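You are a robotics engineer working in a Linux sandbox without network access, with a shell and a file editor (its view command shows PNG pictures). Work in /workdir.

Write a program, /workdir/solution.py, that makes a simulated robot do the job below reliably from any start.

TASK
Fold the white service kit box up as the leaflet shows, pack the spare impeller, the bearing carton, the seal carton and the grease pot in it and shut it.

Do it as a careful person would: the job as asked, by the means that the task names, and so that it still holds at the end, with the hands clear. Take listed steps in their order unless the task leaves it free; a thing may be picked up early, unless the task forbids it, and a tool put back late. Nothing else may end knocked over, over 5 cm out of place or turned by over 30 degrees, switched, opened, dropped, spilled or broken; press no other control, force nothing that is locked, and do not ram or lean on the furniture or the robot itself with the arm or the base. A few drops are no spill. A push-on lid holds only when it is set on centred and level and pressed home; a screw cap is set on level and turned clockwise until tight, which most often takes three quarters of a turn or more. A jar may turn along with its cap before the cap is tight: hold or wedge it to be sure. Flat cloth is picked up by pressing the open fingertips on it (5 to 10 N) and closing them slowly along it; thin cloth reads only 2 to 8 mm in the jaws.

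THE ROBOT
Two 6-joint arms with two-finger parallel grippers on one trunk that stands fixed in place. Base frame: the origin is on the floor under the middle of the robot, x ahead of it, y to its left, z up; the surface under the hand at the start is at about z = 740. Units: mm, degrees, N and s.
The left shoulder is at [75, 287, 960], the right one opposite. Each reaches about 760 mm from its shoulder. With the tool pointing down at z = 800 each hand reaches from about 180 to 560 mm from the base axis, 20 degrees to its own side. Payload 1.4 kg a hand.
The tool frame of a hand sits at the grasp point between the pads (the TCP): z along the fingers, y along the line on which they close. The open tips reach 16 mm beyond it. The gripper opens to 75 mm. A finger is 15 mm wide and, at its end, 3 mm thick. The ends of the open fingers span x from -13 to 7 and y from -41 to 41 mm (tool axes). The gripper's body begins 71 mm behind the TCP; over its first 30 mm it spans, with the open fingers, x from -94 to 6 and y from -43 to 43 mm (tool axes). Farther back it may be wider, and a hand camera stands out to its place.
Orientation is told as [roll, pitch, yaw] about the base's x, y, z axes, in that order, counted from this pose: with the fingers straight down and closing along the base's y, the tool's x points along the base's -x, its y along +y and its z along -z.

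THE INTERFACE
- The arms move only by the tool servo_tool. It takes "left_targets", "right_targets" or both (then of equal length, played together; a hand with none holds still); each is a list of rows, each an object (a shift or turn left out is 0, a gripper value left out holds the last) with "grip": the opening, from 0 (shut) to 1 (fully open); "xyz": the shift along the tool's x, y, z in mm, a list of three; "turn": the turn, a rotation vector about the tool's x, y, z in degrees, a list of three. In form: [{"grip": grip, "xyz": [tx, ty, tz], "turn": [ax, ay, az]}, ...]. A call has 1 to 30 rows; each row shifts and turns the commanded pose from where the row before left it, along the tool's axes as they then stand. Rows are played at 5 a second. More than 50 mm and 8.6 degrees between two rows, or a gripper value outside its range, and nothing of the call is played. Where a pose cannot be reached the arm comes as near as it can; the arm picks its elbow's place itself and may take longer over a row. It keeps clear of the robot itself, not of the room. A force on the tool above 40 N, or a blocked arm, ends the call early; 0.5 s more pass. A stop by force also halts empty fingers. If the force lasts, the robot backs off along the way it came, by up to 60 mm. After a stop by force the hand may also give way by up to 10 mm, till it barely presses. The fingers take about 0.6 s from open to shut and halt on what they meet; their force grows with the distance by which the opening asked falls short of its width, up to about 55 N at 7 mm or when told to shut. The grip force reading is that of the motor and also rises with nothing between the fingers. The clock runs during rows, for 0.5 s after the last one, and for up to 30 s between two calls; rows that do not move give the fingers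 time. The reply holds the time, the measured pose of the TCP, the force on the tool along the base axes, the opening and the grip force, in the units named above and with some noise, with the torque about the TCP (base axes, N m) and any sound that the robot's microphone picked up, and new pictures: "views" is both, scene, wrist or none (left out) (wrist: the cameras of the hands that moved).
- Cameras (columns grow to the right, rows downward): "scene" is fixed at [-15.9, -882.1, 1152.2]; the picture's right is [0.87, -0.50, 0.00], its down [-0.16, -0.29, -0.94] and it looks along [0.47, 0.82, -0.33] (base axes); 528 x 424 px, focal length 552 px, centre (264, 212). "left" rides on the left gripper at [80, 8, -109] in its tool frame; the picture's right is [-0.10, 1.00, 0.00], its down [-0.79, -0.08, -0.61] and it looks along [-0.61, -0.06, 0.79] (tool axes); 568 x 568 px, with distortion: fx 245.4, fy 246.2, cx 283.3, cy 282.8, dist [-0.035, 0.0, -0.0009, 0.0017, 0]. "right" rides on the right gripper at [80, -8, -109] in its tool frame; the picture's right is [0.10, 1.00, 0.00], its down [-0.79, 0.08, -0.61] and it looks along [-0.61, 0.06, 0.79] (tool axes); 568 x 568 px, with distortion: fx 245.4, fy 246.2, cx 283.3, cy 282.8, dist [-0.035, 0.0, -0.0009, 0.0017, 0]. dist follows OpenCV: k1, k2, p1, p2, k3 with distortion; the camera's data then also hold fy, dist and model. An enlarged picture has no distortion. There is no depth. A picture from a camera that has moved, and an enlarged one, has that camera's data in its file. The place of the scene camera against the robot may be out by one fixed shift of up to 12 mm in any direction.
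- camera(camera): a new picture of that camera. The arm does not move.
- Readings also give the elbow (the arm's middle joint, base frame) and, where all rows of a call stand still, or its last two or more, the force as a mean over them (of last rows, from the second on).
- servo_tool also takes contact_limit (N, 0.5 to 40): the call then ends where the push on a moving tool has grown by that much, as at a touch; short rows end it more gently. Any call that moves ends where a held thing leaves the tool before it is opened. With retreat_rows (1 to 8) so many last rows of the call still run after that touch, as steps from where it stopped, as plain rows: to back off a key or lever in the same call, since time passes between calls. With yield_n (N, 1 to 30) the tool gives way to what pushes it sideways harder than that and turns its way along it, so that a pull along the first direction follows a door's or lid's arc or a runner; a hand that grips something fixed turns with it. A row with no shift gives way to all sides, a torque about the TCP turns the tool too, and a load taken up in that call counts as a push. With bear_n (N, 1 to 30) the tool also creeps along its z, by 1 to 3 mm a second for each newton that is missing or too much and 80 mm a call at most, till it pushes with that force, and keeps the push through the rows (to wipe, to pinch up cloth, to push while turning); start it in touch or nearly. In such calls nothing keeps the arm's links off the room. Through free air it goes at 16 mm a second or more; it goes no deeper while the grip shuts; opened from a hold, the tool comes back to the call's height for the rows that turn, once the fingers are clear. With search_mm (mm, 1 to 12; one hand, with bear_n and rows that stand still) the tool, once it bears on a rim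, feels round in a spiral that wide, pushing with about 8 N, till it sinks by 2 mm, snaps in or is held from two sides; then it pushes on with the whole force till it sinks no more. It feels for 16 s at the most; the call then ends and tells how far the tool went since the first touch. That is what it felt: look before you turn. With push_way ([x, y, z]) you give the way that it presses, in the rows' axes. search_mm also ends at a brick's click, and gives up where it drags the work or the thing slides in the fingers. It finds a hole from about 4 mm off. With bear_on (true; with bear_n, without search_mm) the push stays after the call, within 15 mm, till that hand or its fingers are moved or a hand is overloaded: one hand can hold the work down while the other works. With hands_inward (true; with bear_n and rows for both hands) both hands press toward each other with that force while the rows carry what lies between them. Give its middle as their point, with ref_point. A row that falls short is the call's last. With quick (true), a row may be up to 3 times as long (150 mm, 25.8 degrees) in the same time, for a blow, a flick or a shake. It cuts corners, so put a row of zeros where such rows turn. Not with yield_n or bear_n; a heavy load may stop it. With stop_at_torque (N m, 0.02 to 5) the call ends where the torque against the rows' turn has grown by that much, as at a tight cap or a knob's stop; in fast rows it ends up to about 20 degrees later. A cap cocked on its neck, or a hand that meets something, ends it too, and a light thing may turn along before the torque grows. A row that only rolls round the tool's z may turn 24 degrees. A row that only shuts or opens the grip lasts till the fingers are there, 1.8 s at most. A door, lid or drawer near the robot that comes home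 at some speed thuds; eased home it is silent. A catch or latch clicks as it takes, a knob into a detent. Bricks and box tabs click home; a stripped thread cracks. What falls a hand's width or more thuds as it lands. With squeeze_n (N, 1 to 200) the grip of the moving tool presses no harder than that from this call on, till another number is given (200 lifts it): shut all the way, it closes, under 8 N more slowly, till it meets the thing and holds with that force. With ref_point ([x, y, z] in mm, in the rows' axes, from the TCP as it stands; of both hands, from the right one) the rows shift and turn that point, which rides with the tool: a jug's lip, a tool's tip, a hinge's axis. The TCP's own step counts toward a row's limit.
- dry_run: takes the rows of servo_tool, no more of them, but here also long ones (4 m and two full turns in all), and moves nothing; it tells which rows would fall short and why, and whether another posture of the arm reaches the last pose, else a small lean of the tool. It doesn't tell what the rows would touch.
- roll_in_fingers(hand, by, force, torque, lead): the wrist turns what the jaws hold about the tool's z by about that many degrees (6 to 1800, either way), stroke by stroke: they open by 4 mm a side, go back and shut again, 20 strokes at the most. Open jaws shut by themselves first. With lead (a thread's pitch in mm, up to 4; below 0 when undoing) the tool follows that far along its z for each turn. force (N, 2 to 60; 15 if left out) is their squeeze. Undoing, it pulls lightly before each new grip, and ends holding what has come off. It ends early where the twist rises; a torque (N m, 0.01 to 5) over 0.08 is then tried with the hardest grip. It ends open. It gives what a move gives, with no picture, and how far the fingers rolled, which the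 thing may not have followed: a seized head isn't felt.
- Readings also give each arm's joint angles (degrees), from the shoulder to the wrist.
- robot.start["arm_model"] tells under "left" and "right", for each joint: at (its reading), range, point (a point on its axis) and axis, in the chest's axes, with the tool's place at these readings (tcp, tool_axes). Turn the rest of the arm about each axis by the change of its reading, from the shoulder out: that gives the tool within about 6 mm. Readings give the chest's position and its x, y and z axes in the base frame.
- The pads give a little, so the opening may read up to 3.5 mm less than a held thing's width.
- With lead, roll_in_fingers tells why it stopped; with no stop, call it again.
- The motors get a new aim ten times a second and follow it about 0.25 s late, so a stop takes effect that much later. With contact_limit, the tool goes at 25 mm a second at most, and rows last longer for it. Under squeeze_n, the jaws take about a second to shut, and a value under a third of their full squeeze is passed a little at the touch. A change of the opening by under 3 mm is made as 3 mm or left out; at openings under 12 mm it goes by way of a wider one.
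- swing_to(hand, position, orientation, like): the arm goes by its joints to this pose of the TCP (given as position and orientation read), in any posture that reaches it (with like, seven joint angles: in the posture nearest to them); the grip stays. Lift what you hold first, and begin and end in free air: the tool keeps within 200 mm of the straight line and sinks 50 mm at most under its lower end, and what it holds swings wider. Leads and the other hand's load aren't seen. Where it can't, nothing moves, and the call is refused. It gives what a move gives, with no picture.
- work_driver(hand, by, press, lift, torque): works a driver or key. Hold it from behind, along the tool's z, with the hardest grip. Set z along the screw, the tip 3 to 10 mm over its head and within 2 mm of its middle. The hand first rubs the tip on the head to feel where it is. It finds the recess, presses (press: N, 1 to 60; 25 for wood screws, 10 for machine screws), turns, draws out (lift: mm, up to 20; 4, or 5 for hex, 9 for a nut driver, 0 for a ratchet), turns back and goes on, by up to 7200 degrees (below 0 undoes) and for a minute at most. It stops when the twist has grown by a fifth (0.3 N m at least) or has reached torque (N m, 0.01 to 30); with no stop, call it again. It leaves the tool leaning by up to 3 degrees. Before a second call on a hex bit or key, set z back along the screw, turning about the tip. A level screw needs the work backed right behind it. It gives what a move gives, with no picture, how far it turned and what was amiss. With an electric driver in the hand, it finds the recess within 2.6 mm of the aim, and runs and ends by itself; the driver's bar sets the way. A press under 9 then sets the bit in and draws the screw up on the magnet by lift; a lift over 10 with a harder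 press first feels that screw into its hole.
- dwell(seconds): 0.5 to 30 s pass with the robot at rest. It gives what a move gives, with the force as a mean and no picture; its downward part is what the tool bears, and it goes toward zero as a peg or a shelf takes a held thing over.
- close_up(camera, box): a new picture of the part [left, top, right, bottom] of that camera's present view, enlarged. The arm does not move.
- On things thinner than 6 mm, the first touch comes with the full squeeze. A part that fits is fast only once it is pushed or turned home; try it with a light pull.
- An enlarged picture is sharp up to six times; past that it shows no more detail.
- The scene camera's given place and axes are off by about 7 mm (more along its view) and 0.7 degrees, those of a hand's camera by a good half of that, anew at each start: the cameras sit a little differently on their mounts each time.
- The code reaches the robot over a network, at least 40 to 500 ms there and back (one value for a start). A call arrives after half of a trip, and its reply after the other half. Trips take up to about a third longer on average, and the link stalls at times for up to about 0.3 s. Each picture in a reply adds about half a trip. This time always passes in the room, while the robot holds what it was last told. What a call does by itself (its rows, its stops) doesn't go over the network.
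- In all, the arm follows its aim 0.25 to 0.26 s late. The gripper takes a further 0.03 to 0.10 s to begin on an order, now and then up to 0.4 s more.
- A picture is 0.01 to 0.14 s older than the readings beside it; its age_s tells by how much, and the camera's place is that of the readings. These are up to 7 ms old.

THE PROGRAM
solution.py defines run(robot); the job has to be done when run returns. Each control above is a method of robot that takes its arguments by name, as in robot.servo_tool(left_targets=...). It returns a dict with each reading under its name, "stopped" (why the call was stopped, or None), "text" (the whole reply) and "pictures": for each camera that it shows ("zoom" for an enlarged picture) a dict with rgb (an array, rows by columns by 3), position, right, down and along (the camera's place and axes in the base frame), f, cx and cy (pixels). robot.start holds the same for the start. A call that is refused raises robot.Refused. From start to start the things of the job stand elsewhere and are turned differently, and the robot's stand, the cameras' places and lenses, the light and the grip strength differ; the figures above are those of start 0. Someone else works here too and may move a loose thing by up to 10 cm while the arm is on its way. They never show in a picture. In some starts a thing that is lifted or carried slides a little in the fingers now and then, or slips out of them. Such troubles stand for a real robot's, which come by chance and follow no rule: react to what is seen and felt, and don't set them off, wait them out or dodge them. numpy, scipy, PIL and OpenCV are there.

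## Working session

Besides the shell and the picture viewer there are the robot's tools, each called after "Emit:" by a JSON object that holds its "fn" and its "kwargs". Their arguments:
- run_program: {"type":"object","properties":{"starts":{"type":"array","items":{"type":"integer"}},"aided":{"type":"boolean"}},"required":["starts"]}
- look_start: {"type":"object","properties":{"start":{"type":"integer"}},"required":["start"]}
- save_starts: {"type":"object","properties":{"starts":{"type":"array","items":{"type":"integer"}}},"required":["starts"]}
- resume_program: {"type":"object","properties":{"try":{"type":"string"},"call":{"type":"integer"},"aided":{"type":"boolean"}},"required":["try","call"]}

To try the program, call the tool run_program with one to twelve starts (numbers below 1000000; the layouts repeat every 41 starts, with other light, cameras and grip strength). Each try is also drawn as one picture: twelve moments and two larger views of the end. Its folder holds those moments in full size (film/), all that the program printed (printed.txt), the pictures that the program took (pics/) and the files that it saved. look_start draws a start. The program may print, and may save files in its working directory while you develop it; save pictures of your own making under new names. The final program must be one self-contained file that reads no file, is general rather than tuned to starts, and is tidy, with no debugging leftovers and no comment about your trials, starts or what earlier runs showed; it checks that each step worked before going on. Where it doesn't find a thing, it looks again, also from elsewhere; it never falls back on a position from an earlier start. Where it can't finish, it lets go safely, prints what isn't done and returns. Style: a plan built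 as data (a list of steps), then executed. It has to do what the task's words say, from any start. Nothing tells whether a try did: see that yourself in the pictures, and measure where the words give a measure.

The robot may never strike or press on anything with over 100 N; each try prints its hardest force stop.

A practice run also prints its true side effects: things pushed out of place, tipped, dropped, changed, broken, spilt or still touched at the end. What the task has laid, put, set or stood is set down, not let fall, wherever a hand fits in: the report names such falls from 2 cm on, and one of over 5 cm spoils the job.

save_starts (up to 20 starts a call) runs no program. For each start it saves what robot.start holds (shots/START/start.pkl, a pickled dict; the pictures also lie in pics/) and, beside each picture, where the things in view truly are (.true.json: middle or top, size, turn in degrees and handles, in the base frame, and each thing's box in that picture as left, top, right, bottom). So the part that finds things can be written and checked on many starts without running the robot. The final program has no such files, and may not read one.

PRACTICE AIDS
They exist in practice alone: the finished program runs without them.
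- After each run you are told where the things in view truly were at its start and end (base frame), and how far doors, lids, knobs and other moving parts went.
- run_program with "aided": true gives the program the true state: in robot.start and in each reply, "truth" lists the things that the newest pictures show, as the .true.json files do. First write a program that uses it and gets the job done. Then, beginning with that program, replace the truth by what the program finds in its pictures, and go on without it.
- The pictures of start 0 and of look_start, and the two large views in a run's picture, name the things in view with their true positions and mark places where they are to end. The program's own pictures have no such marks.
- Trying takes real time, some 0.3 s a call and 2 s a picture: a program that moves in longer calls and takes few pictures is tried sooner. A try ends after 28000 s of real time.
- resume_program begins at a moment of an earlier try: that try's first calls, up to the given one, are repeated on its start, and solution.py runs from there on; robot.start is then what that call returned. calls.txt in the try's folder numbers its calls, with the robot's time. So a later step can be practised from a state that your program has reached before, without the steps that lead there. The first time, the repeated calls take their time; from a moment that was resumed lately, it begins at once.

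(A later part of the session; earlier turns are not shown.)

Emit:
{"fn": "run_program", "kwargs": {"starts": [0,2,10,19,13], "aided": true}}

```text
start 0: the program ran to its end; ended at 1842 s after 882 calls; force stops 0; side effects: none; picture: runs/079_start0/film.png
truly, at the start (base frame, mm): white service kit box middle [428.0, 18.0, 741.0], turned -175.0 degrees; spare impeller middle [639.0, 179.0, 749.0], turned 109.0 degrees; white service kit box inside top [428.0, 16.0, 743.0], turned -175.0 degrees; bearing carton middle [424.0, 270.0, 748.0], turned -92.0 degrees; seal carton middle [508.0, -498.0, 749.0], turned -111.0 degrees; grease pot middle [302.0, -366.0, 749.0], turned -155.0 degrees; white service kit box right lid wing middle [334.0, -213.0, 741.0], turned to 0.0 degrees (shut 90.0, open 0.0); white service kit box lid middle [446.0, -201.0, 741.0], turned to 0.0 degrees (shut 90.0, open 0.0); white service kit box lid flap middle [454.0, -303.0, 741.0], turned to 0.0 degrees (shut 90.0, open 0.0); white service kit box right back ear middle [315.0, -104.0, 741.0], turned to 0.0 degrees (shut 90.0, open 0.0); white service kit box right front ear middle [297.0, 120.0, 741.0], turned to -0.0 degrees (shut 90.0, open 0.0); white service kit box back wall middle [437.0, -94.0, 741.0], turned to -0.0 degrees (shut 90.0, open 0.0); white service kit box right side middle [306.0, 8.0, 741.0], turned to 0.0 degrees (shut 90.0, open 0.0); white service kit box left lid wing middle [557.0, -195.0, 741.0], turned to 0.0 degrees (shut 90.0, open 0.0); white service kit box front wall middle [419.0, 130.0, 741.0], turned to -0.0 degrees (shut 90.0, open 0.0); white service kit box wall top middle [416.0, 158.0, 741.0], turned to -0.0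 degrees (shut 90.0, open 0.0)
truly, at the end (base frame, mm): white service kit box middle [387.0, 17.0, 741.0], turned -176.0 degrees; spare impeller middle [423.0, 52.0, 752.0], turned 19.0 degrees; white service kit box inside top [387.0, 15.0, 743.0], turned -176.0 degrees; bearing carton middle [431.0, 394.0, 748.0], turned -59.0 degrees; seal carton middle [508.0, -498.0, 749.0], turned -111.0 degrees; grease pot middle [365.0, -449.0, 749.0], turned -154.0 degrees; white service kit box lid flap middle [403.0, -234.0, 886.0], turned to 57.3 degrees (shut 90.0, open 0.0); white service kit box right lid wing middle [306.0, -173.0, 827.0], turned to 87.6 degrees (shut 90.0, open 0.0); white service kit box lid middle [399.0, -179.0, 810.0], turned to 28.2 degrees (shut 90.0, open 0.0); white service kit box wall top middle [382.0, 100.0, 793.0], turned to 76.3 degrees (shut 90.0, open 0.0); white service kit box left lid wing middle [491.0, -162.0, 827.0], turned to 88.4 degrees (shut 90.0, open 0.0); white service kit box front wall middle [382.0, 104.0, 767.0], turned to 89.6 degrees (shut 90.0, open 0.0); white service kit box inner wall middle [382.0, 97.0, 769.0], turned to 102.7 degrees (shut 90.0, open 0.0); white service kit box right back ear middle [324.0, -70.0, 767.0], turned to 89.8 degrees (shut 90.0, open 0.0); white service kit box left front ear middle [450.0, 104.0, 768.0], turned to 89.6 degrees (shut 90.0, open 0.0); white service kit box back wall middle [394.0, -94.0, 748.0], turned to 14.5 degrees (shut 90.0, open 0.0)
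truly, parts that move: white service kit box right lid wing turns from 90 (shut) to 0 (open) degrees: 0 at the start, -0.8 to 150.1 on the way, 87.6 at the end; white service kit box lid turns from 90 (shut) to 0 (open) degrees: 0 at the start, -0.1 to 73.4 on the way, 28.2 at the end; white service kit box lid flap turns from 90 (shut) to 0 (open) degrees: 0 at the start, -14.1 to 98.1 on the way, 57.3 at the end; white service kit box right back ear turns from 90 (shut) to 0 (open) degrees: 0 at the start, -26.9 to 154.6 on the way, 89.8 at the end; white service kit box right front ear turns from 90 (shut) to 0 (open) degrees: -0 at the start, -26.9 to 154.1 on the way, 89.6 at the end; white service kit box back wall turns from 90 (shut) to 0 (open) degrees: -0 at the start, -1.5 to 90.5 on the way, 14.5 at the end; white service kit box right side turns from 90 (shut) to 0 (open) degrees: 0 at the start, 0 to 145.9 on the way, 89.2 at the end; white service kit box left lid wing turns from 90 (shut) to 0 (open) degrees: 0 at the start, 0 to 151.4 on the way, 88.4 at the end

start 2: the program ran to its end; ended at 1392 s after 626 calls; force stops 0; side effects: none; picture: runs/079_start2/film.png
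truly, at the start (base frame, mm): white service kit box middle [347.0, -36.0, 741.0], turned -4.0 degrees; spare impeller middle [278.0, 384.0, 749.0], turned 178.0 degrees; white service kit box inside top [348.0, -34.0, 743.0], turned -4.0 degrees; bearing carton middle [529.0, 403.0, 748.0], turned 71.0 degrees; seal carton middle [370.0, -483.0, 749.0], turned 127.0 degrees; grease pot middle [576.0, -304.0, 749.0], turned -108.0 degrees; white service kit box back wall middle [355.0, 76.0, 741.0], turned to -0.0 degrees (shut 90.0, open 0.0); white service kit box lid middle [363.0, 183.0, 741.0], turned to 0.0 degrees (shut 90.0, open 0.0); white service kit box left back ear middle [234.0, 84.0, 741.0], turned to 0.0 degrees (shut 90.0, open 0.0); white service kit box left lid wing middle [251.0, 194.0, 741.0], turned to 0.0 degrees (shut 90.0, open 0.0); white service kit box right lid wing middle [475.0, 178.0, 741.0], turned to 0.0 degrees (shut 90.0, open 0.0); white service kit box left side middle [226.0, -28.0, 741.0], turned to 0.0 degrees (shut 90.0, open 0.0); white service kit box right back ear middle [477.0, 67.0, 741.0], turned to 0.0 degrees (shut 90.0, open 0.0); white service kit box lid flap middle [370.0, 285.0, 741.0], turned to 0.0 degrees (shut 90.0, open 0.0); white service kit box right side middle [469.0, -45.0, 741.0], turned to 0.0 degrees (shut 90.0, open 0.0); white service kit box front wall middle [340.0, -148.0, 741.0], turned to -0.0 degrees (shut 90.0, open 0.0)
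truly, at the end (base frame, mm): white service kit box middle [393.0, -42.0, 741.0], turned -4.0 degrees; white service kit box wall top middle [387.0, -126.0, 793.0], turned to 81.3 degrees (shut 90.0, open 0.0); white service kit box front wall middle [387.0, -129.0, 767.0], turned to 89.6 degrees (shut 90.0, open 0.0); white service kit box inner wall middle [387.0, -122.0, 768.0], turned to 98.9 degrees (shut 90.0, open 0.0); white service kit box left back ear middle [332.0, 46.0, 767.0], turned to 89.5 degrees (shut 90.0, open 0.0); white service kit box left side middle [297.0, -35.0, 767.0], turned to 89.7 degrees (shut 90.0, open 0.0); white service kit box lid middle [394.0, -35.0, 789.0], turned to 94.6 degrees (shut 90.0, open 0.0); white service kit box left lid wing middle [301.0, -31.0, 769.0], turned to 88.1 degrees (shut 90.0, open 0.0); white service kit box back wall middle [400.0, 45.0, 767.0], turned to 87.6 degrees (shut 90.0, open 0.0); white service kit box right side middle [490.0, -50.0, 767.0], turned to 89.7 degrees (shut 90.0, open 0.0); white service kit box right lid wing middle [486.0, -45.0, 769.0], turned to 88.0 degrees (shut 90.0, open 0.0)
truly, parts that move: white service kit box back wall turns from 90 (shut) to 0 (open) degrees: -0 at the start, -0.2 to 90.5 on the way, 87.6 at the end; white service kit box lid turns from 90 (shut) to 0 (open) degrees: 0 at the start, -0.7 to 94.6 on the way, 94.6 at the end; white service kit box left back ear turns from 90 (shut) to 0 (open) degrees: 0 at the start, -16.4 to 154.5 on the way, 89.5 at the end; white service kit box left lid wing turns from 90 (shut) to 0 (open) degrees: 0 at the start, -1.9 to 150.8 on the way, 88.1 at the end; white service kit box right lid wing turns from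 90 (shut) to 0 (open) degrees: 0 at the start, -0.9 to 150.9 on the way, 88 at the end; white service kit box left side turns from 90 (shut) to 0 (open) degrees: 0 at the start, 0 to 142 on the way, 89.7 at the end; white service kit box right back ear turns from 90 (shut) to 0 (open) degrees: 0 at the start, -12.2 to 154 on the way, 89.5 at the end; white service kit box lid flap turns from 90 (shut) to 0 (open) degrees: 0 at the start, -15.6 to 100.4 on the way, 83.8 at the end

start 10: the program ran to its end; ended at 1208 s after 570 calls; force stops 0; side effects: none; picture: runs/079_start10/film.png
truly, at the start (base frame, mm): white service kit box middle [537.0, 98.0, 741.0], turned -170.0 degrees; spare impeller middle [498.0, 389.0, 749.0], turned -104.0 degrees; white service kit box inside top [537.0, 96.0, 743.0], turned -170.0 degrees; bearing carton middle [607.0, 359.0, 748.0], turned 131.0 degrees; seal carton middle [410.0, -272.0, 749.0], turned 172.0 degrees; grease pot middle [481.0, -371.0, 749.0], turned -26.0 degrees; white service kit box right front ear middle [397.0, 188.0, 741.0], turned to -0.0 degrees (shut 90.0, open 0.0); white service kit box right side middle [416.0, 77.0, 741.0], turned to 0.0 degrees (shut 90.0, open 0.0); white service kit box wall top middle [513.0, 237.0, 741.0], turned to -0.0 degrees (shut 90.0, open 0.0); white service kit box front wall middle [518.0, 208.0, 741.0], turned to -0.0 degrees (shut 90.0, open 0.0); white service kit box inner wall middle [508.0, 265.0, 741.0], turned to -0.0 degrees (shut 90.0, open 0.0); white service kit box right back ear middle [436.0, -33.0, 741.0], turned to 0.0 degrees (shut 90.0, open 0.0); white service kit box right lid wing middle [464.0, -141.0, 741.0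], turned to 0.0 degrees (shut 90.0, open 0.0); white service kit box left front ear middle [638.0, 229.0, 741.0], turned to -0.0 degrees (shut 90.0, open 0.0); white service kit box back wall middle [556.0, -13.0, 741.0], turned to -0.0 degrees (shut 90.0, open 0.0); white service kit box left side middle [657.0, 119.0, 741.0], turned to 0.0 degrees (shut 90.0, open 0.0)
truly, at the end (base frame, mm): white service kit box middle [378.0, 19.0, 741.0], turned -175.0 degrees; spare impeller middle [417.0, 58.0, 752.0], turned 49.0 degrees; white service kit box inside top [378.0, 17.0, 743.0], turned -175.0 degrees; bearing carton middle [348.0, 466.0, 748.0], turned -90.0 degrees; seal carton middle [351.0, -449.0, 749.0], turned 0.0 degrees; grease pot middle [451.0, -442.0, 749.0], turned 124.0 degrees; white service kit box lid flap middle [393.0, -165.0, 938.0], turned to 55.2 degrees (shut 90.0, open 0.0); white service kit box right lid wing middle [297.0, -133.0, 857.0], turned to 87.6 degrees (shut 90.0, open 0.0); white service kit box lid middle [391.0, -142.0, 846.0], turned to 29.7 degrees (shut 90.0, open 0.0); white service kit box wall top middle [371.0, 102.0, 793.0], turned to 79.2 degrees (shut 90.0, open 0.0); white service kit box left lid wing middle [482.0, -118.0, 857.0], turned to 88.8 degrees (shut 90.0, open 0.0); white service kit box front wall middle [371.0, 106.0, 767.0], turned to 89.6 degrees (shut 90.0, open 0.0); white service kit box inner wall middle [371.0, 98.0, 769.0], turned to 99.8 degrees (shut 90.0, open 0.0); white service kit box right back ear middle [317.0, -70.0, 767.0], turned to 89.8 degrees (shut 90.0, open 0.0); white service kit box back wall middle [387.0, -88.0, 757.0], turned to 36.0 degrees (shut 90.0, open 0.0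); white service kit box right side middle [282.0, 11.0, 767.0], turned to 90.4 degrees (shut 90.0, open 0.0)
truly, parts that move: white service kit box right front ear turns from 90 (shut) to 0 (open) degrees: -0 at the start, -21.6 to 154.5 on the way, 89.6 at the end; white service kit box right side turns from 90 (shut) to 0 (open) degrees: 0 at the start, 0 to 144 on the way, 90.4 at the end; white service kit box wall top turns from 90 (shut) to 0 (open) degrees: -0 at the start, -0.2 to 96.9 on the way, 79.2 at the end; white service kit box front wall turns from 90 (shut) to 0 (open) degrees: -0 at the start, -0.1 to 91.1 on the way, 89.6 at the end; white service kit box inner wall turns from 90 (shut) to 0 (open) degrees: -0 at the start, -0 to 112.2 on the way, 99.8 at the end; white service kit box right back ear turns from 90 (shut) to 0 (open) degrees: 0 at the start, -21.5 to 154.9 on the way, 89.8 at the end; white service kit box right lid wing turns from 90 (shut) to 0 (open) degrees: 0 at the start, -4 to 149.9 on the way, 87.6 at the end; white service kit box left front ear turns from 90 (shut) to 0 (open) degrees: -0 at the start, -20.9 to 153.9 on the way, 89.6 at the end

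start 19: the program ran to its end; ended at 1011 s after 508 calls; force stops 0; side effects: none; picture: runs/079_start19/film.png
truly, at the start (base frame, mm): white service kit box middle [507.0, 74.0, 741.0], turned -171.0 degrees; spare impeller middle [546.0, 373.0, 749.0], turned -80.0 degrees; white service kit box inside top [507.0, 73.0, 743.0], turned -171.0 degrees; bearing carton middle [683.0, 306.0, 748.0], turned 131.0 degrees; seal carton middle [603.0, -396.0, 749.0], turned 13.0 degrees; grease pot middle [607.0, -314.0, 749.0], turned 91.0 degrees; white service kit box inner wall middle [481.0, 242.0, 741.0], turned to -0.0 degrees (shut 90.0, open 0.0); white service kit box lid flap middle [557.0, -244.0, 741.0], turned to 0.0 degrees (shut 90.0, open 0.0); white service kit box right lid wing middle [432.0, -163.0, 741.0], turned to 0.0 degrees (shut 90.0, open 0.0); white service kit box wall top middle [485.0, 214.0, 741.0], turned to -0.0 degrees (shut 90.0, open 0.0); white service kit box right front ear middle [369.0, 166.0, 741.0], turned to -0.0 degrees (shut 90.0, open 0.0); white service kit box front wall middle [490.0, 185.0, 741.0], turned to -0.0 degrees (shut 90.0, open 0.0)
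truly, at the end (base frame, mm): white service kit box middle [389.0, 28.0, 741.0], turned -179.0 degrees; spare impeller middle [546.0, 373.0, 749.0], turned -80.0 degrees; white service kit box inside top [389.0, 26.0, 743.0], turned -179.0 degrees; bearing carton middle [401.0, 444.0, 748.0], turned 61.0 degrees; seal carton middle [603.0, -396.0, 749.0], turned 13.0 degrees; grease pot middle [393.0, -470.0, 749.0], turned 60.0 degrees; white service kit box inner wall middle [387.0, 165.0, 796.0], turned to 21.9 degrees (shut 90.0, open 0.0); white service kit box lid flap middle [396.0, -294.0, 742.0], turned to 0.2 degrees (shut 90.0, open 0.0); white service kit box right lid wing middle [282.0, -197.0, 742.0], turned to 0.2 degrees (shut 90.0, open 0.0); white service kit box wall top middle [387.0, 162.0, 768.0], turned to 36.8 degrees (shut 90.0, open 0.0); white service kit box lid middle [394.0, -191.0, 742.0], turned to -0.1 degrees (shut 90.0, open 0.0); white service kit box right front ear middle [318.0, 111.0, 770.0], turned to 87.2 degrees (shut 90.0, open 0.0); white service kit box front wall middle [387.0, 137.0, 753.0], turned to 26.7 degrees (shut 90.0, open 0.0); white service kit box right back ear middle [320.0, -57.0, 770.0], turned to 90.1 degrees (shut 90.0, open 0.0); white service kit box left front ear middle [460.0, 113.0, 772.0], turned to 89.8 degrees (shut 90.0, open 0.0); white service kit box left lid wing middle [506.0, -192.0, 742.0], turned to 1.0 degrees (shut 90.0, open 0.0)
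truly, parts that move: white service kit box inner wall turns from 90 (shut) to 0 (open) degrees: -0 at the start, -2.9 to 111.2 on the way, 21.9 at the end; white service kit box lid flap turns from 90 (shut) to 0 (open) degrees: 0 at the start, 0 to 0.2 on the way, 0.2 at the end; white service kit box right lid wing turns from 90 (shut) to 0 (open) degrees: 0 at the start, 0 to 0.3 on the way, 0.2 at the end; white service kit box wall top turns from 90 (shut) to 0 (open) degrees: -0 at the start, -1.6 to 97.2 on the way, 36.8 at the end; white service kit box right front ear turns from 90 (shut) to 0 (open) degrees: -0 at the start, -17 to 154.3 on the way, 87.2 at the end; white service kit box front wall turns from 90 (shut) to 0 (open) degrees: -0 at the start, -0.1 to 91.8 on the way, 26.7 at the end; white service kit box left front ear turns from 90 (shut) to 0 (open) degrees: -0 at the start, -13.5 to 154.5 on the way, 89.8 at the end; white service kit box right side turns from 90 (shut) to 0 (open) degrees: 0 at the start, 0 to 142.3 on the way, 84.3 at the end

start 13: the program ran to its end; ended at 378 s after 173 calls; force stops 0; side effects: none; picture: runs/079_start13/film.png
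truly, at the start (base frame, mm): white service kit box middle [442.0, -117.0, 741.0], turned 173.0 degrees; spare impeller middle [489.0, 325.0, 749.0], turned -179.0 degrees; white service kit box inside top [442.0, -118.0, 743.0], turned 173.0 degrees; bearing carton middle [645.0, 295.0, 748.0], turned -127.0 degrees; seal carton middle [534.0, -567.0, 749.0], turned 35.0 degrees; grease pot middle [685.0, -310.0, 749.0], turned -161.0 degrees; white service kit box right front ear middle [334.0, 9.0, 741.0], turned to -0.0 degrees (shut 90.0, open 0.0); white service kit box inner wall middle [461.0, 52.0, 741.0], turned to -0.0 degrees (shut 90.0, open 0.0); white service kit box wall top middle [458.0, 24.0, 741.0], turned to -0.0 degrees (shut 90.0, open 0.0); white service kit box right back ear middle [308.0, -213.0, 741.0], turned to 0.0 degrees (shut 90.0, open 0.0); white service kit box front wall middle [455.0, -5.0, 741.0], turned to -0.0 degrees (shut 90.0, open 0.0); white service kit box right lid wing middle [305.0, -325.0, 741.0], turned to 0.0 degrees (shut 90.0, open 0.0); white service kit box back wall middle [429.0, -228.0, 741.0], turned to -0.0 degrees (shut 90.0, open 0.0); white service kit box right side middle [320.0, -102.0, 741.0], turned to 0.0 degrees (shut 90.0, open 0.0); white service kit box lid middle [416.0, -334.0, 741.0], turned to 0.0 degrees (shut 90.0, open 0.0); white service kit box lid flap middle [404.0, -436.0, 741.0], turned to 0.0 degrees (shut 90.0, open 0.0)
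truly, at the end (base frame, mm): white service kit box middle [434.0, 36.0, 741.0], turned -178.0 degrees; spare impeller middle [489.0, 325.0, 749.0], turned -179.0 degrees; white service kit box inside top [434.0, 34.0, 743.0], turned -178.0 degrees; bearing carton middle [645.0, 295.0, 748.0], turned -127.0 degrees; seal carton middle [534.0, -567.0, 749.0], turned 35.0 degrees; grease pot middle [685.0, -310.0, 749.0], turned -161.0 degrees; white service kit box right lid wing middle [330.0, -191.0, 742.0], turned to 0.2 degrees (shut 90.0, open 0.0); white service kit box right front ear middle [308.0, 144.0, 742.0], turned to 0.2 degrees (shut 90.0, open 0.0); white service kit box inner wall middle [428.0, 205.0, 742.0], turned to -0.0 degrees (shut 90.0, open 0.0); white service kit box lid flap middle [445.0, -286.0, 742.0], turned to 0.1 degrees (shut 90.0, open 0.0); white service kit box wall top middle [429.0, 177.0, 742.0], turned to 0.4 degrees (shut 90.0, open 0.0); white service kit box front wall middle [430.0, 148.0, 742.0], turned to 0.1 degrees (shut 90.0, open 0.0); white service kit box lid middle [441.0, -184.0, 742.0], turned to -0.0 degrees (shut 90.0, open 0.0); white service kit box right back ear middle [316.0, -80.0, 742.0], turned to 0.2 degrees (shut 90.0, open 0.0); white service kit box right side middle [312.0, 31.0, 742.0], turned to 1.2 degrees (shut 90.0, open 0.0); white service kit box back wall middle [438.0, -77.0, 742.0], turned to 0.0 degrees (shut 90.0, open 0.0)
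truly, parts that move: white service kit box right front ear turns from 90 (shut) to 0 (open) degrees: -0 at the start, -0 to 0.2 on the way, 0.2 at the end; white service kit box inner wall turns from 90 (shut) to 0 (open) degrees: -0 at the start, -0 to -0 on the way, -0 at the end; white service kit box wall top turns from 90 (shut) to 0 (open) degrees: -0 at the start, -0 to 0.6 on the way, 0.4 at the end; white service kit box right back ear turns from 90 (shut) to 0 (open) degrees: 0 at the start, 0 to 0.2 on the way, 0.2 at the end; white service kit box front wall turns from 90 (shut) to 0 (open) degrees: -0 at the start, -0.1 to 0.2 on the way, 0.1 at the end; white service kit box right lid wing turns from 90 (shut) to 0 (open) degrees: 0 at the start, 0 to 0.2 on the way, 0.2 at the end; white service kit box back wall turns from 90 (shut) to 0 (open) degrees: -0 at the start, -0.1 to 0.1 on the way, 0 at the end; white service kit box right side turns from 90 (shut) to 0 (open) degrees: 0 at the start, 0 to 13.3 on the way, 1.2 at the end
```

```bash
cd /workdir; cp -r src dev/src_ctx9a; dev/sm 079 130 | grep -v ITEM | head -220
```

```text
== 079_start0
SURVEY 31 t68 184 624,-120,-14 d-2,1,-1 imp-11,-7 bea-8,-6 sea-12,6 gre-2,6
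lift right side: 47 t102 s0.94 RS=10 @431,18,-176 d-2,1,0
fold right side up: 77 t158 s0.91 RBE=-12 RFE=-12 RS=86 @431,17,-175 d-1,2,-1
LOOK 130 0.63
138 t277 s0.91 @369,30,-179 d-1,2,-0
LOOK 140 0.63
LOOK 145 0.63
156 t323 s0.87 LS=16 @366,26,-179 d-2,1,0
fold left side up: 186 t382 s0.86 LBE=-10 LFE=-10 LS=86 @364,26,-178 d-1,2,-0
fold left front ear in: 198 t401 s0.87 @382,21,180 d-2,2,-0
215 t446 s0.86 LFE=80 LS=80 @374,22,-176 d-1,1,0
227 t467 s0.88 @390,26,-180 d-2,2,0
244 t510 s0.85 LFE=90 LS=84 @389,27,-179 d-2,2,0
fold right front ear i: 261 t556 s0.85 RFE=90/94 RS=86 @388,28,-179 d-2,1,0
fold left back ear in: 278 t601 s0.78 LBE=91 LS=86 @388,28,-179 d-2,1,0
fold right back ear in: 296 t649 s0.78 RBE=91 RS=87 @388,28,-178 d-2,2,-1
lift front wall: 325 t699 s0.76 FW=15 IW=-1 RBE=73/89 WT=-1 @388,27,-178 d-2,2,-1
roll front wall into i: SOUND 351 ['heard: click, click']
359 t766 s0.83 FW=90/92 IW=94 LS=89 RFE=90/94 RS=89 WT=85/79 @388,27,-179 d-1,3,0
lift back wall: 371 t790 s0.80 RFE=90/94 @374,9,162 d-1,3,0
391 t847 s0.75 BW=1/4 IW=100/94 LID=6/2 RBE=78/73 RFE=90/94 WT=79/85 @368,7,163 d1,1,-0
LOOK 399 0.64
416 t906 s0.72 BW=21/23 LID=8/5 RBE=86/79 RFE=90/94 @366,9,164 d-1,3,-0
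fold back wall up: LOOK 423 0.63
433 t956 s0.85 BW=48 LID=41 RFE=90/94 @368,29,171 d-1,3,0
fold right wing in: 445 t980 s0.81 RFE=90/94 @412,27,140 d-2,2,0
LOOK 447 0.61
LOOK 452 0.60
467 t1034 s0.77 BW=40 LID=37 RFE=90/94 RW=88 @408,33,141 d-2,2,-0
fold left wing in: 489 t1084 s0.87 BW=35 LID=31 LW=88 RFE=90/94 @408,33,141 d-1,2,-0
fold flap in: 501 t1109 s0.85 RFE=90/94 @382,19,-176 d-2,3,0
528 t1154 s0.87 BW=23 FL=44 LID=30 RFE=90/94 @396,-5,171 d-1,2,-1
540 t1180 s0.86 RFE=90/94 @384,18,-176 d-1,2,-0
562 t1226 s0.85 BW=23/15 FL=57 LID=27 RFE=90/94 @384,18,-176 d-1,3,-0
LOOK 574 0.56
593 t1269 s0.14 BW=14/22 RFE=90/94 @387,17,-176 d-1,3,-1
SAYS 647 pack impeller: impeller can't be made out
655 t1400 s0.85 RFE=90/94 @387,17,-176 d-1,3,-1
SAYS 707 pack impeller: impeller can't be made out
715 t1519 s0.84 RFE=90/94 @387,17,-176 d-1,3,-1
SAYS 758 pack impeller: impeller can't be made out
766 t1614 s0.84 RFE=90/94 @387,17,-176 d-1,2,-1
SAYS 814 pack impeller: impeller can't be made out
822 t1723 s0.84 RFE=90/94 @387,17,-176 d-1,2,-1
SAYS 874 pack impeller: impeller can't be made out
882 t1842 s0.84 RFE=90/94 @387,17,-176 d-1,2,-1
FAILED 15 pack impeller
== 079_start10
SURVEY 33 t72 244 732,140,14 d8,-1,-1 imp6,-9 bea-3,-15 sea6,8 gre3,3
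95 t213 s0.95 @403,35,-177 d9,0,-0
111 t244 s0.96 RS=10 @407,35,-177 d8,0,-0
fold right side up: 141 t302 s0.95 RBE=-8 RFE=-8 RS=85 @408,35,-177 d8,0,-0
lift left side: 153 t325 s0.94 @359,35,-179 d8,-1,-0
LOOK 160 0.60
171 t371 s0.89 LS=15 @354,29,-179 d7,-1,0
fold left side up: 201 t432 s0.86 LBE=-8 LFE=-8 LS=85 @350,29,-177 d8,-1,-0
fold left front ear in: 213 t452 s0.89 @376,26,180 d8,-1,-0
230 t498 s0.86 LFE=90 LS=85 @375,26,-180 d8,0,0
fold right front ear i: 247 t544 s0.83 RFE=91/94 RS=85 @375,27,-180 d8,-1,0
fold left back ear in: 264 t592 s0.79 LBE=90 LS=86 @375,27,-180 d8,-1,0
fold right back ear in: 281 t640 s0.77 RBE=91 RS=86 @375,27,-180 d8,-1,0
lift front wall: 313 t698 s0.79 FW=16 IW=0 WT=-0 @375,26,-180 d8,0,-0
roll front wall into i: SOUND 339 ['heard: click, click']
347 t768 s0.84 FW=90 IW=100/87 LS=89 RS=90 WT=79/86 @375,26,180 d7,1,-0
lift back wall: 359 t790 s0.76 @365,13,163 d8,1,-0
379 t848 s0.73 BW=23 LID=-1 RFE=90/94 @367,14,164 d8,1,-0
fold back wall up: LOOK 386 0.62
401 t896 s0.87 BW=48 LID=39 RFE=90/94 @379,60,171 d7,0,1
fold right wing in: SAYS 404 fold right wing in: impeller can't be reached
411 t910 s0.85 BW=48 LID=39 RFE=90/94 RW=0/-6 @379,60,171 d9,0,0
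SAYS 414 fold right wing in: impeller can't be reached
421 t921 s0.87 BW=48 LID=39 RFE=90/94 RW=0/-2 @379,60,171 d7,0,1
433 t942 s0.75 RFE=90/94 @409,30,140 d8,1,-0
LOOK 435 0.61
LOOK 440 0.42
456 t997 s0.74 BW=42/39 LID=33/36 RFE=90/94 RW=88/90 @416,49,134 d9,-2,0
fold left wing in: 478 t1047 s0.76 BW=44/40 FL=-4/-0 LID=30/35 LW=89/66 RFE=90/94 @416,50,134 d10,-2,0
fold flap in: 490 t1075 s0.77 FL=-4/-0 RFE=90/94 @374,20,-175 d8,0,-0
513 t1126 s0.88 BW=36 FL=55 LID=29 RFE=90/94 @375,20,-175 d8,1,-0
532 t1170 s0.87 RFE=90/94 @378,19,-175 d6,1,-0
SAYS 535 pack impeller: impeller can't be reached
542 t1179 s0.89 RFE=90/94 @378,19,-175 d8,0,-0
SAYS 542 pack impeller: impeller can't be reached
549 t1186 s0.89 RFE=90/94 @378,19,-175 d8,0,-0
SAYS 549 pack impeller: impeller can't be reached
556 t1193 s0.89 RFE=90/94 @378,19,-175 d8,0,-0
SAYS 556 pack impeller: impeller can't be reached
563 t1200 s0.89 RFE=90/94 @378,19,-175 d8,0,-0
SAYS 563 pack impeller: impeller can't be reached
570 t1207 s0.88 RFE=90/94 @378,19,-175 d8,0,-0
FAILED 15 pack impeller
== 079_start13
SURVEY 32 t74 276 752,60,-4 d-7,5,1 imp-17,-1 bea-21,-7 sea-6,15 gre-13,10
lift right side: 45 t108 s0.96 @430,42,179 d-9,5,1
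61 t142 s0.96 RS=0 @430,42,180 d-10,5,0
77 t175 s0.97 RS=1 @434,41,180 d-10,4,1
93 t208 s0.97 RS=1 @434,40,-180 d-10,4,1
109 t242 s0.97 RS=2 @435,39,-179 d-10,5,1
125 t276 s0.97 RS=1 @435,38,-179 d-10,4,1
141 t309 s0.97 RS=1 @435,37,-179 d-10,5,1
157 t343 s0.97 RS=1 @435,36,-178 d-10,5,0
173 t377 s0.97 RS=1 @434,36,-178 d-10,4,1
FAILED 0 lift right side
== 079_start19
SURVEY 32 t64 332 736,-120,-2 d0,-7,-1 imp2,-9 bea-11,-18 sea-15,-4 gre-15,-2
76 t152 s0.97 @456,41,-177 d-1,-5,-1
92 t182 s0.97 RS=5 @464,41,-178 d-1,-7,-1
108 t212 s0.97 RS=16 @466,40,-178 d-1,-6,-1
fold right side up: 138 t268 s0.97 RBE=-5 RFE=-5 RS=84 @467,40,-178 d-1,-6,-1
lift left side: 150 t287 s0.95 @382,39,-178 d-1,-4,-1
LOOK 152 0.51
LOOK 157 0.55
168 t332 s0.92 LS=15 @378,32,-179 d-1,-5,-1
fold left side up: SAYS 175 fold left side up: left arm can't reach [536.  76. 770.]
183 t362 s0.93 LBE=0 LFE=0 LS=15 @380,33,-179 d-2,-5,-1
195 t381 s0.94 @379,33,174 d-1,-4,-1
225 t439 s0.89 LBE=-1 LFE=-1 LS=83 @376,34,172 d0,-5,-1
fold left front ear in: 237 t457 s0.91 @395,28,-179 d-1,-4,-1
254 t497 s0.85 LFE=90/93 LS=84 @395,28,-179 d0,-5,-1
fold right front ear i: 271 t543 s0.83 RFE=90/94 RS=84 @395,29,-179 d-1,-6,-1
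fold left back ear in: 288 t584 s0.82 LBE=90 LS=84 @394,29,-179 d-1,-6,-1
fold right back ear in: 305 t629 s0.80 RBE=91 RS=84 @394,28,-179 d-1,-5,-1
lift front wall: 331 t679 s0.80 FW=7 IW=-1 WT=-2 @394,28,-179 d-1,-6,-1
355 t728 s0.81 FW=16 IW=0 WT=0/3 @394,27,-179 d-1,-5,-1
roll front wall into i: 390 t795 s0.79 FW=52 IW=61/49 LS=84 RS=84 WT=52/60 @393,27,-178 d-1,-3,-1
426 t860 s0.78 FW=51/45 IW=16/54 LS=82 RFE=87/94 RS=82 WT=32 @394,15,-178 d-2,-4,-1
462 t927 s0.84 FW=38 IW=16/11 LS=79 RS=82 WT=33/35 @399,-11,-176 d-2,-5,-1
474 t948 s0.80 IW=16/11 @390,28,-179 d-1,-4,-1
508 t1011 s0.78 FW=27 IW=22/15 LS=79 RS=84 WT=37/44 @389,28,-179 d-1,-5,-1
FAILED 9 roll front wall into its slots
== 079_start2
SURVEY 31 t72 176 656,110,-10 d-8,0,0 imp-10,-4 bea-17,-7 sea-10,15 gre-16,8
73 t164 s0.97 @435,-35,-2 d-9,1,1
89 t196 s0.96 LS=10 @438,-35,-1 d-10,2,-0
fold left side up: 119 t255 s0.95 LBE=-5 LFE=-5 LS=84 @438,-34,-2 d-9,1,1
lift right side: LOOK 124 0.59
131 t278 s0.92 @375,-36,-1 d-10,1,0
LOOK 133 0.60
LOOK 138 0.51
149 t326 s0.93 RS=17 @372,-28,0 d-10,1,-0
fold right side up: 179 t388 s0.89 RBE=-1 RFE=-1 RS=83 @367,-27,-3 d-10,1,1
fold right front ear i: 191 t408 s0.92 @392,-27,0 d-9,2,-0
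208 t454 s0.89 RFE=90 RS=83 @392,-26,0 d-9,1,-0
fold left front ear in: 225 t501 s0.83 LFE=91 LS=84 @391,-27,-1 d-9,1,1
fold right back ear in: 242 t548 s0.79 RBE=90 RS=84 @390,-27,0 d-9,1,-0
fold left back ear in: 259 t597 s0.78 LBE=91 LS=84 @390,-27,0 d-9,1,-0
lift front wall: 286 t652 s0.79 FW=14 IW=0 WT=-0 @390,-26,0 d-9,1,0
roll front wall into i: SOUND 312 ['heard: click, click']
320 t721 s0.86 FW=90 IW=100/85 LS=90 RS=89 WT=79/86 @391,-25,0 d-10,-1,0
lift back wall: 332 t745 s0.74 @381,-16,18 d-9,0,-0
352 t804 s0.74 BW=23 LID=-1 @382,-18,17 d-10,0,-0
fold back wall up: LOOK 359 0.59
374 t853 s0.86 BW=48 LID=39 @384,-70,3 d-9,0,0
fold left wing in: LOOK 379 0.65
391 t883 s0.72 @424,-31,40 d-15,8,-1
LOOK 393 0.18
SAYS 393 fold left wing in: box is not where it was
401 t908 s0.83 BW=47 LID=38 LW=0/-2 @424,-31,40 d-8,0,-0
LOOK 404 0.54
LOOK 409 0.32
SAYS 409 fold left wing in: box is not where it was
418 t947 s0.82 BW=47 LID=38 LW=0 @426,-33,40 d-8,0,-0
LOOK 421 0.58
LOOK 426 0.40
441 t1003 s0.77 BW=40 LID=33/31 LW=88/36 @433,-56,46 d-8,2,0
fold right wing in: LOOK 448 0.63
463 t1057 s0.71 BW=44 FL=-4/-0 LID=29 RW=88/93 @433,-56,46 d-9,2,1
fold flap in: 475 t1083 s0.87 FL=-4/-0 @391,-21,-4 d-9,-2,-0
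498 t1135 s0.89 BW=33 FL=55/52 LID=32 @391,-21,-4 d-9,-2,-0
518 t1185 s0.89 @390,-23,-4 d-9,-1,-0
540 t1237 s0.89 @391,-23,-4 d-9,-1,0
561 t1280 s0.87 @391,-23,-4 d-9,-1,-0
LOOK 570 0.63
579 t1314 s0.87 @393,-23,-4 d-10,-1,-0
shut lid: 626 t1387 s0.88 BW=88 FL=84/68 LID=95 @393,-42,-4 d-8,0,-0
END 626 1386.6
```

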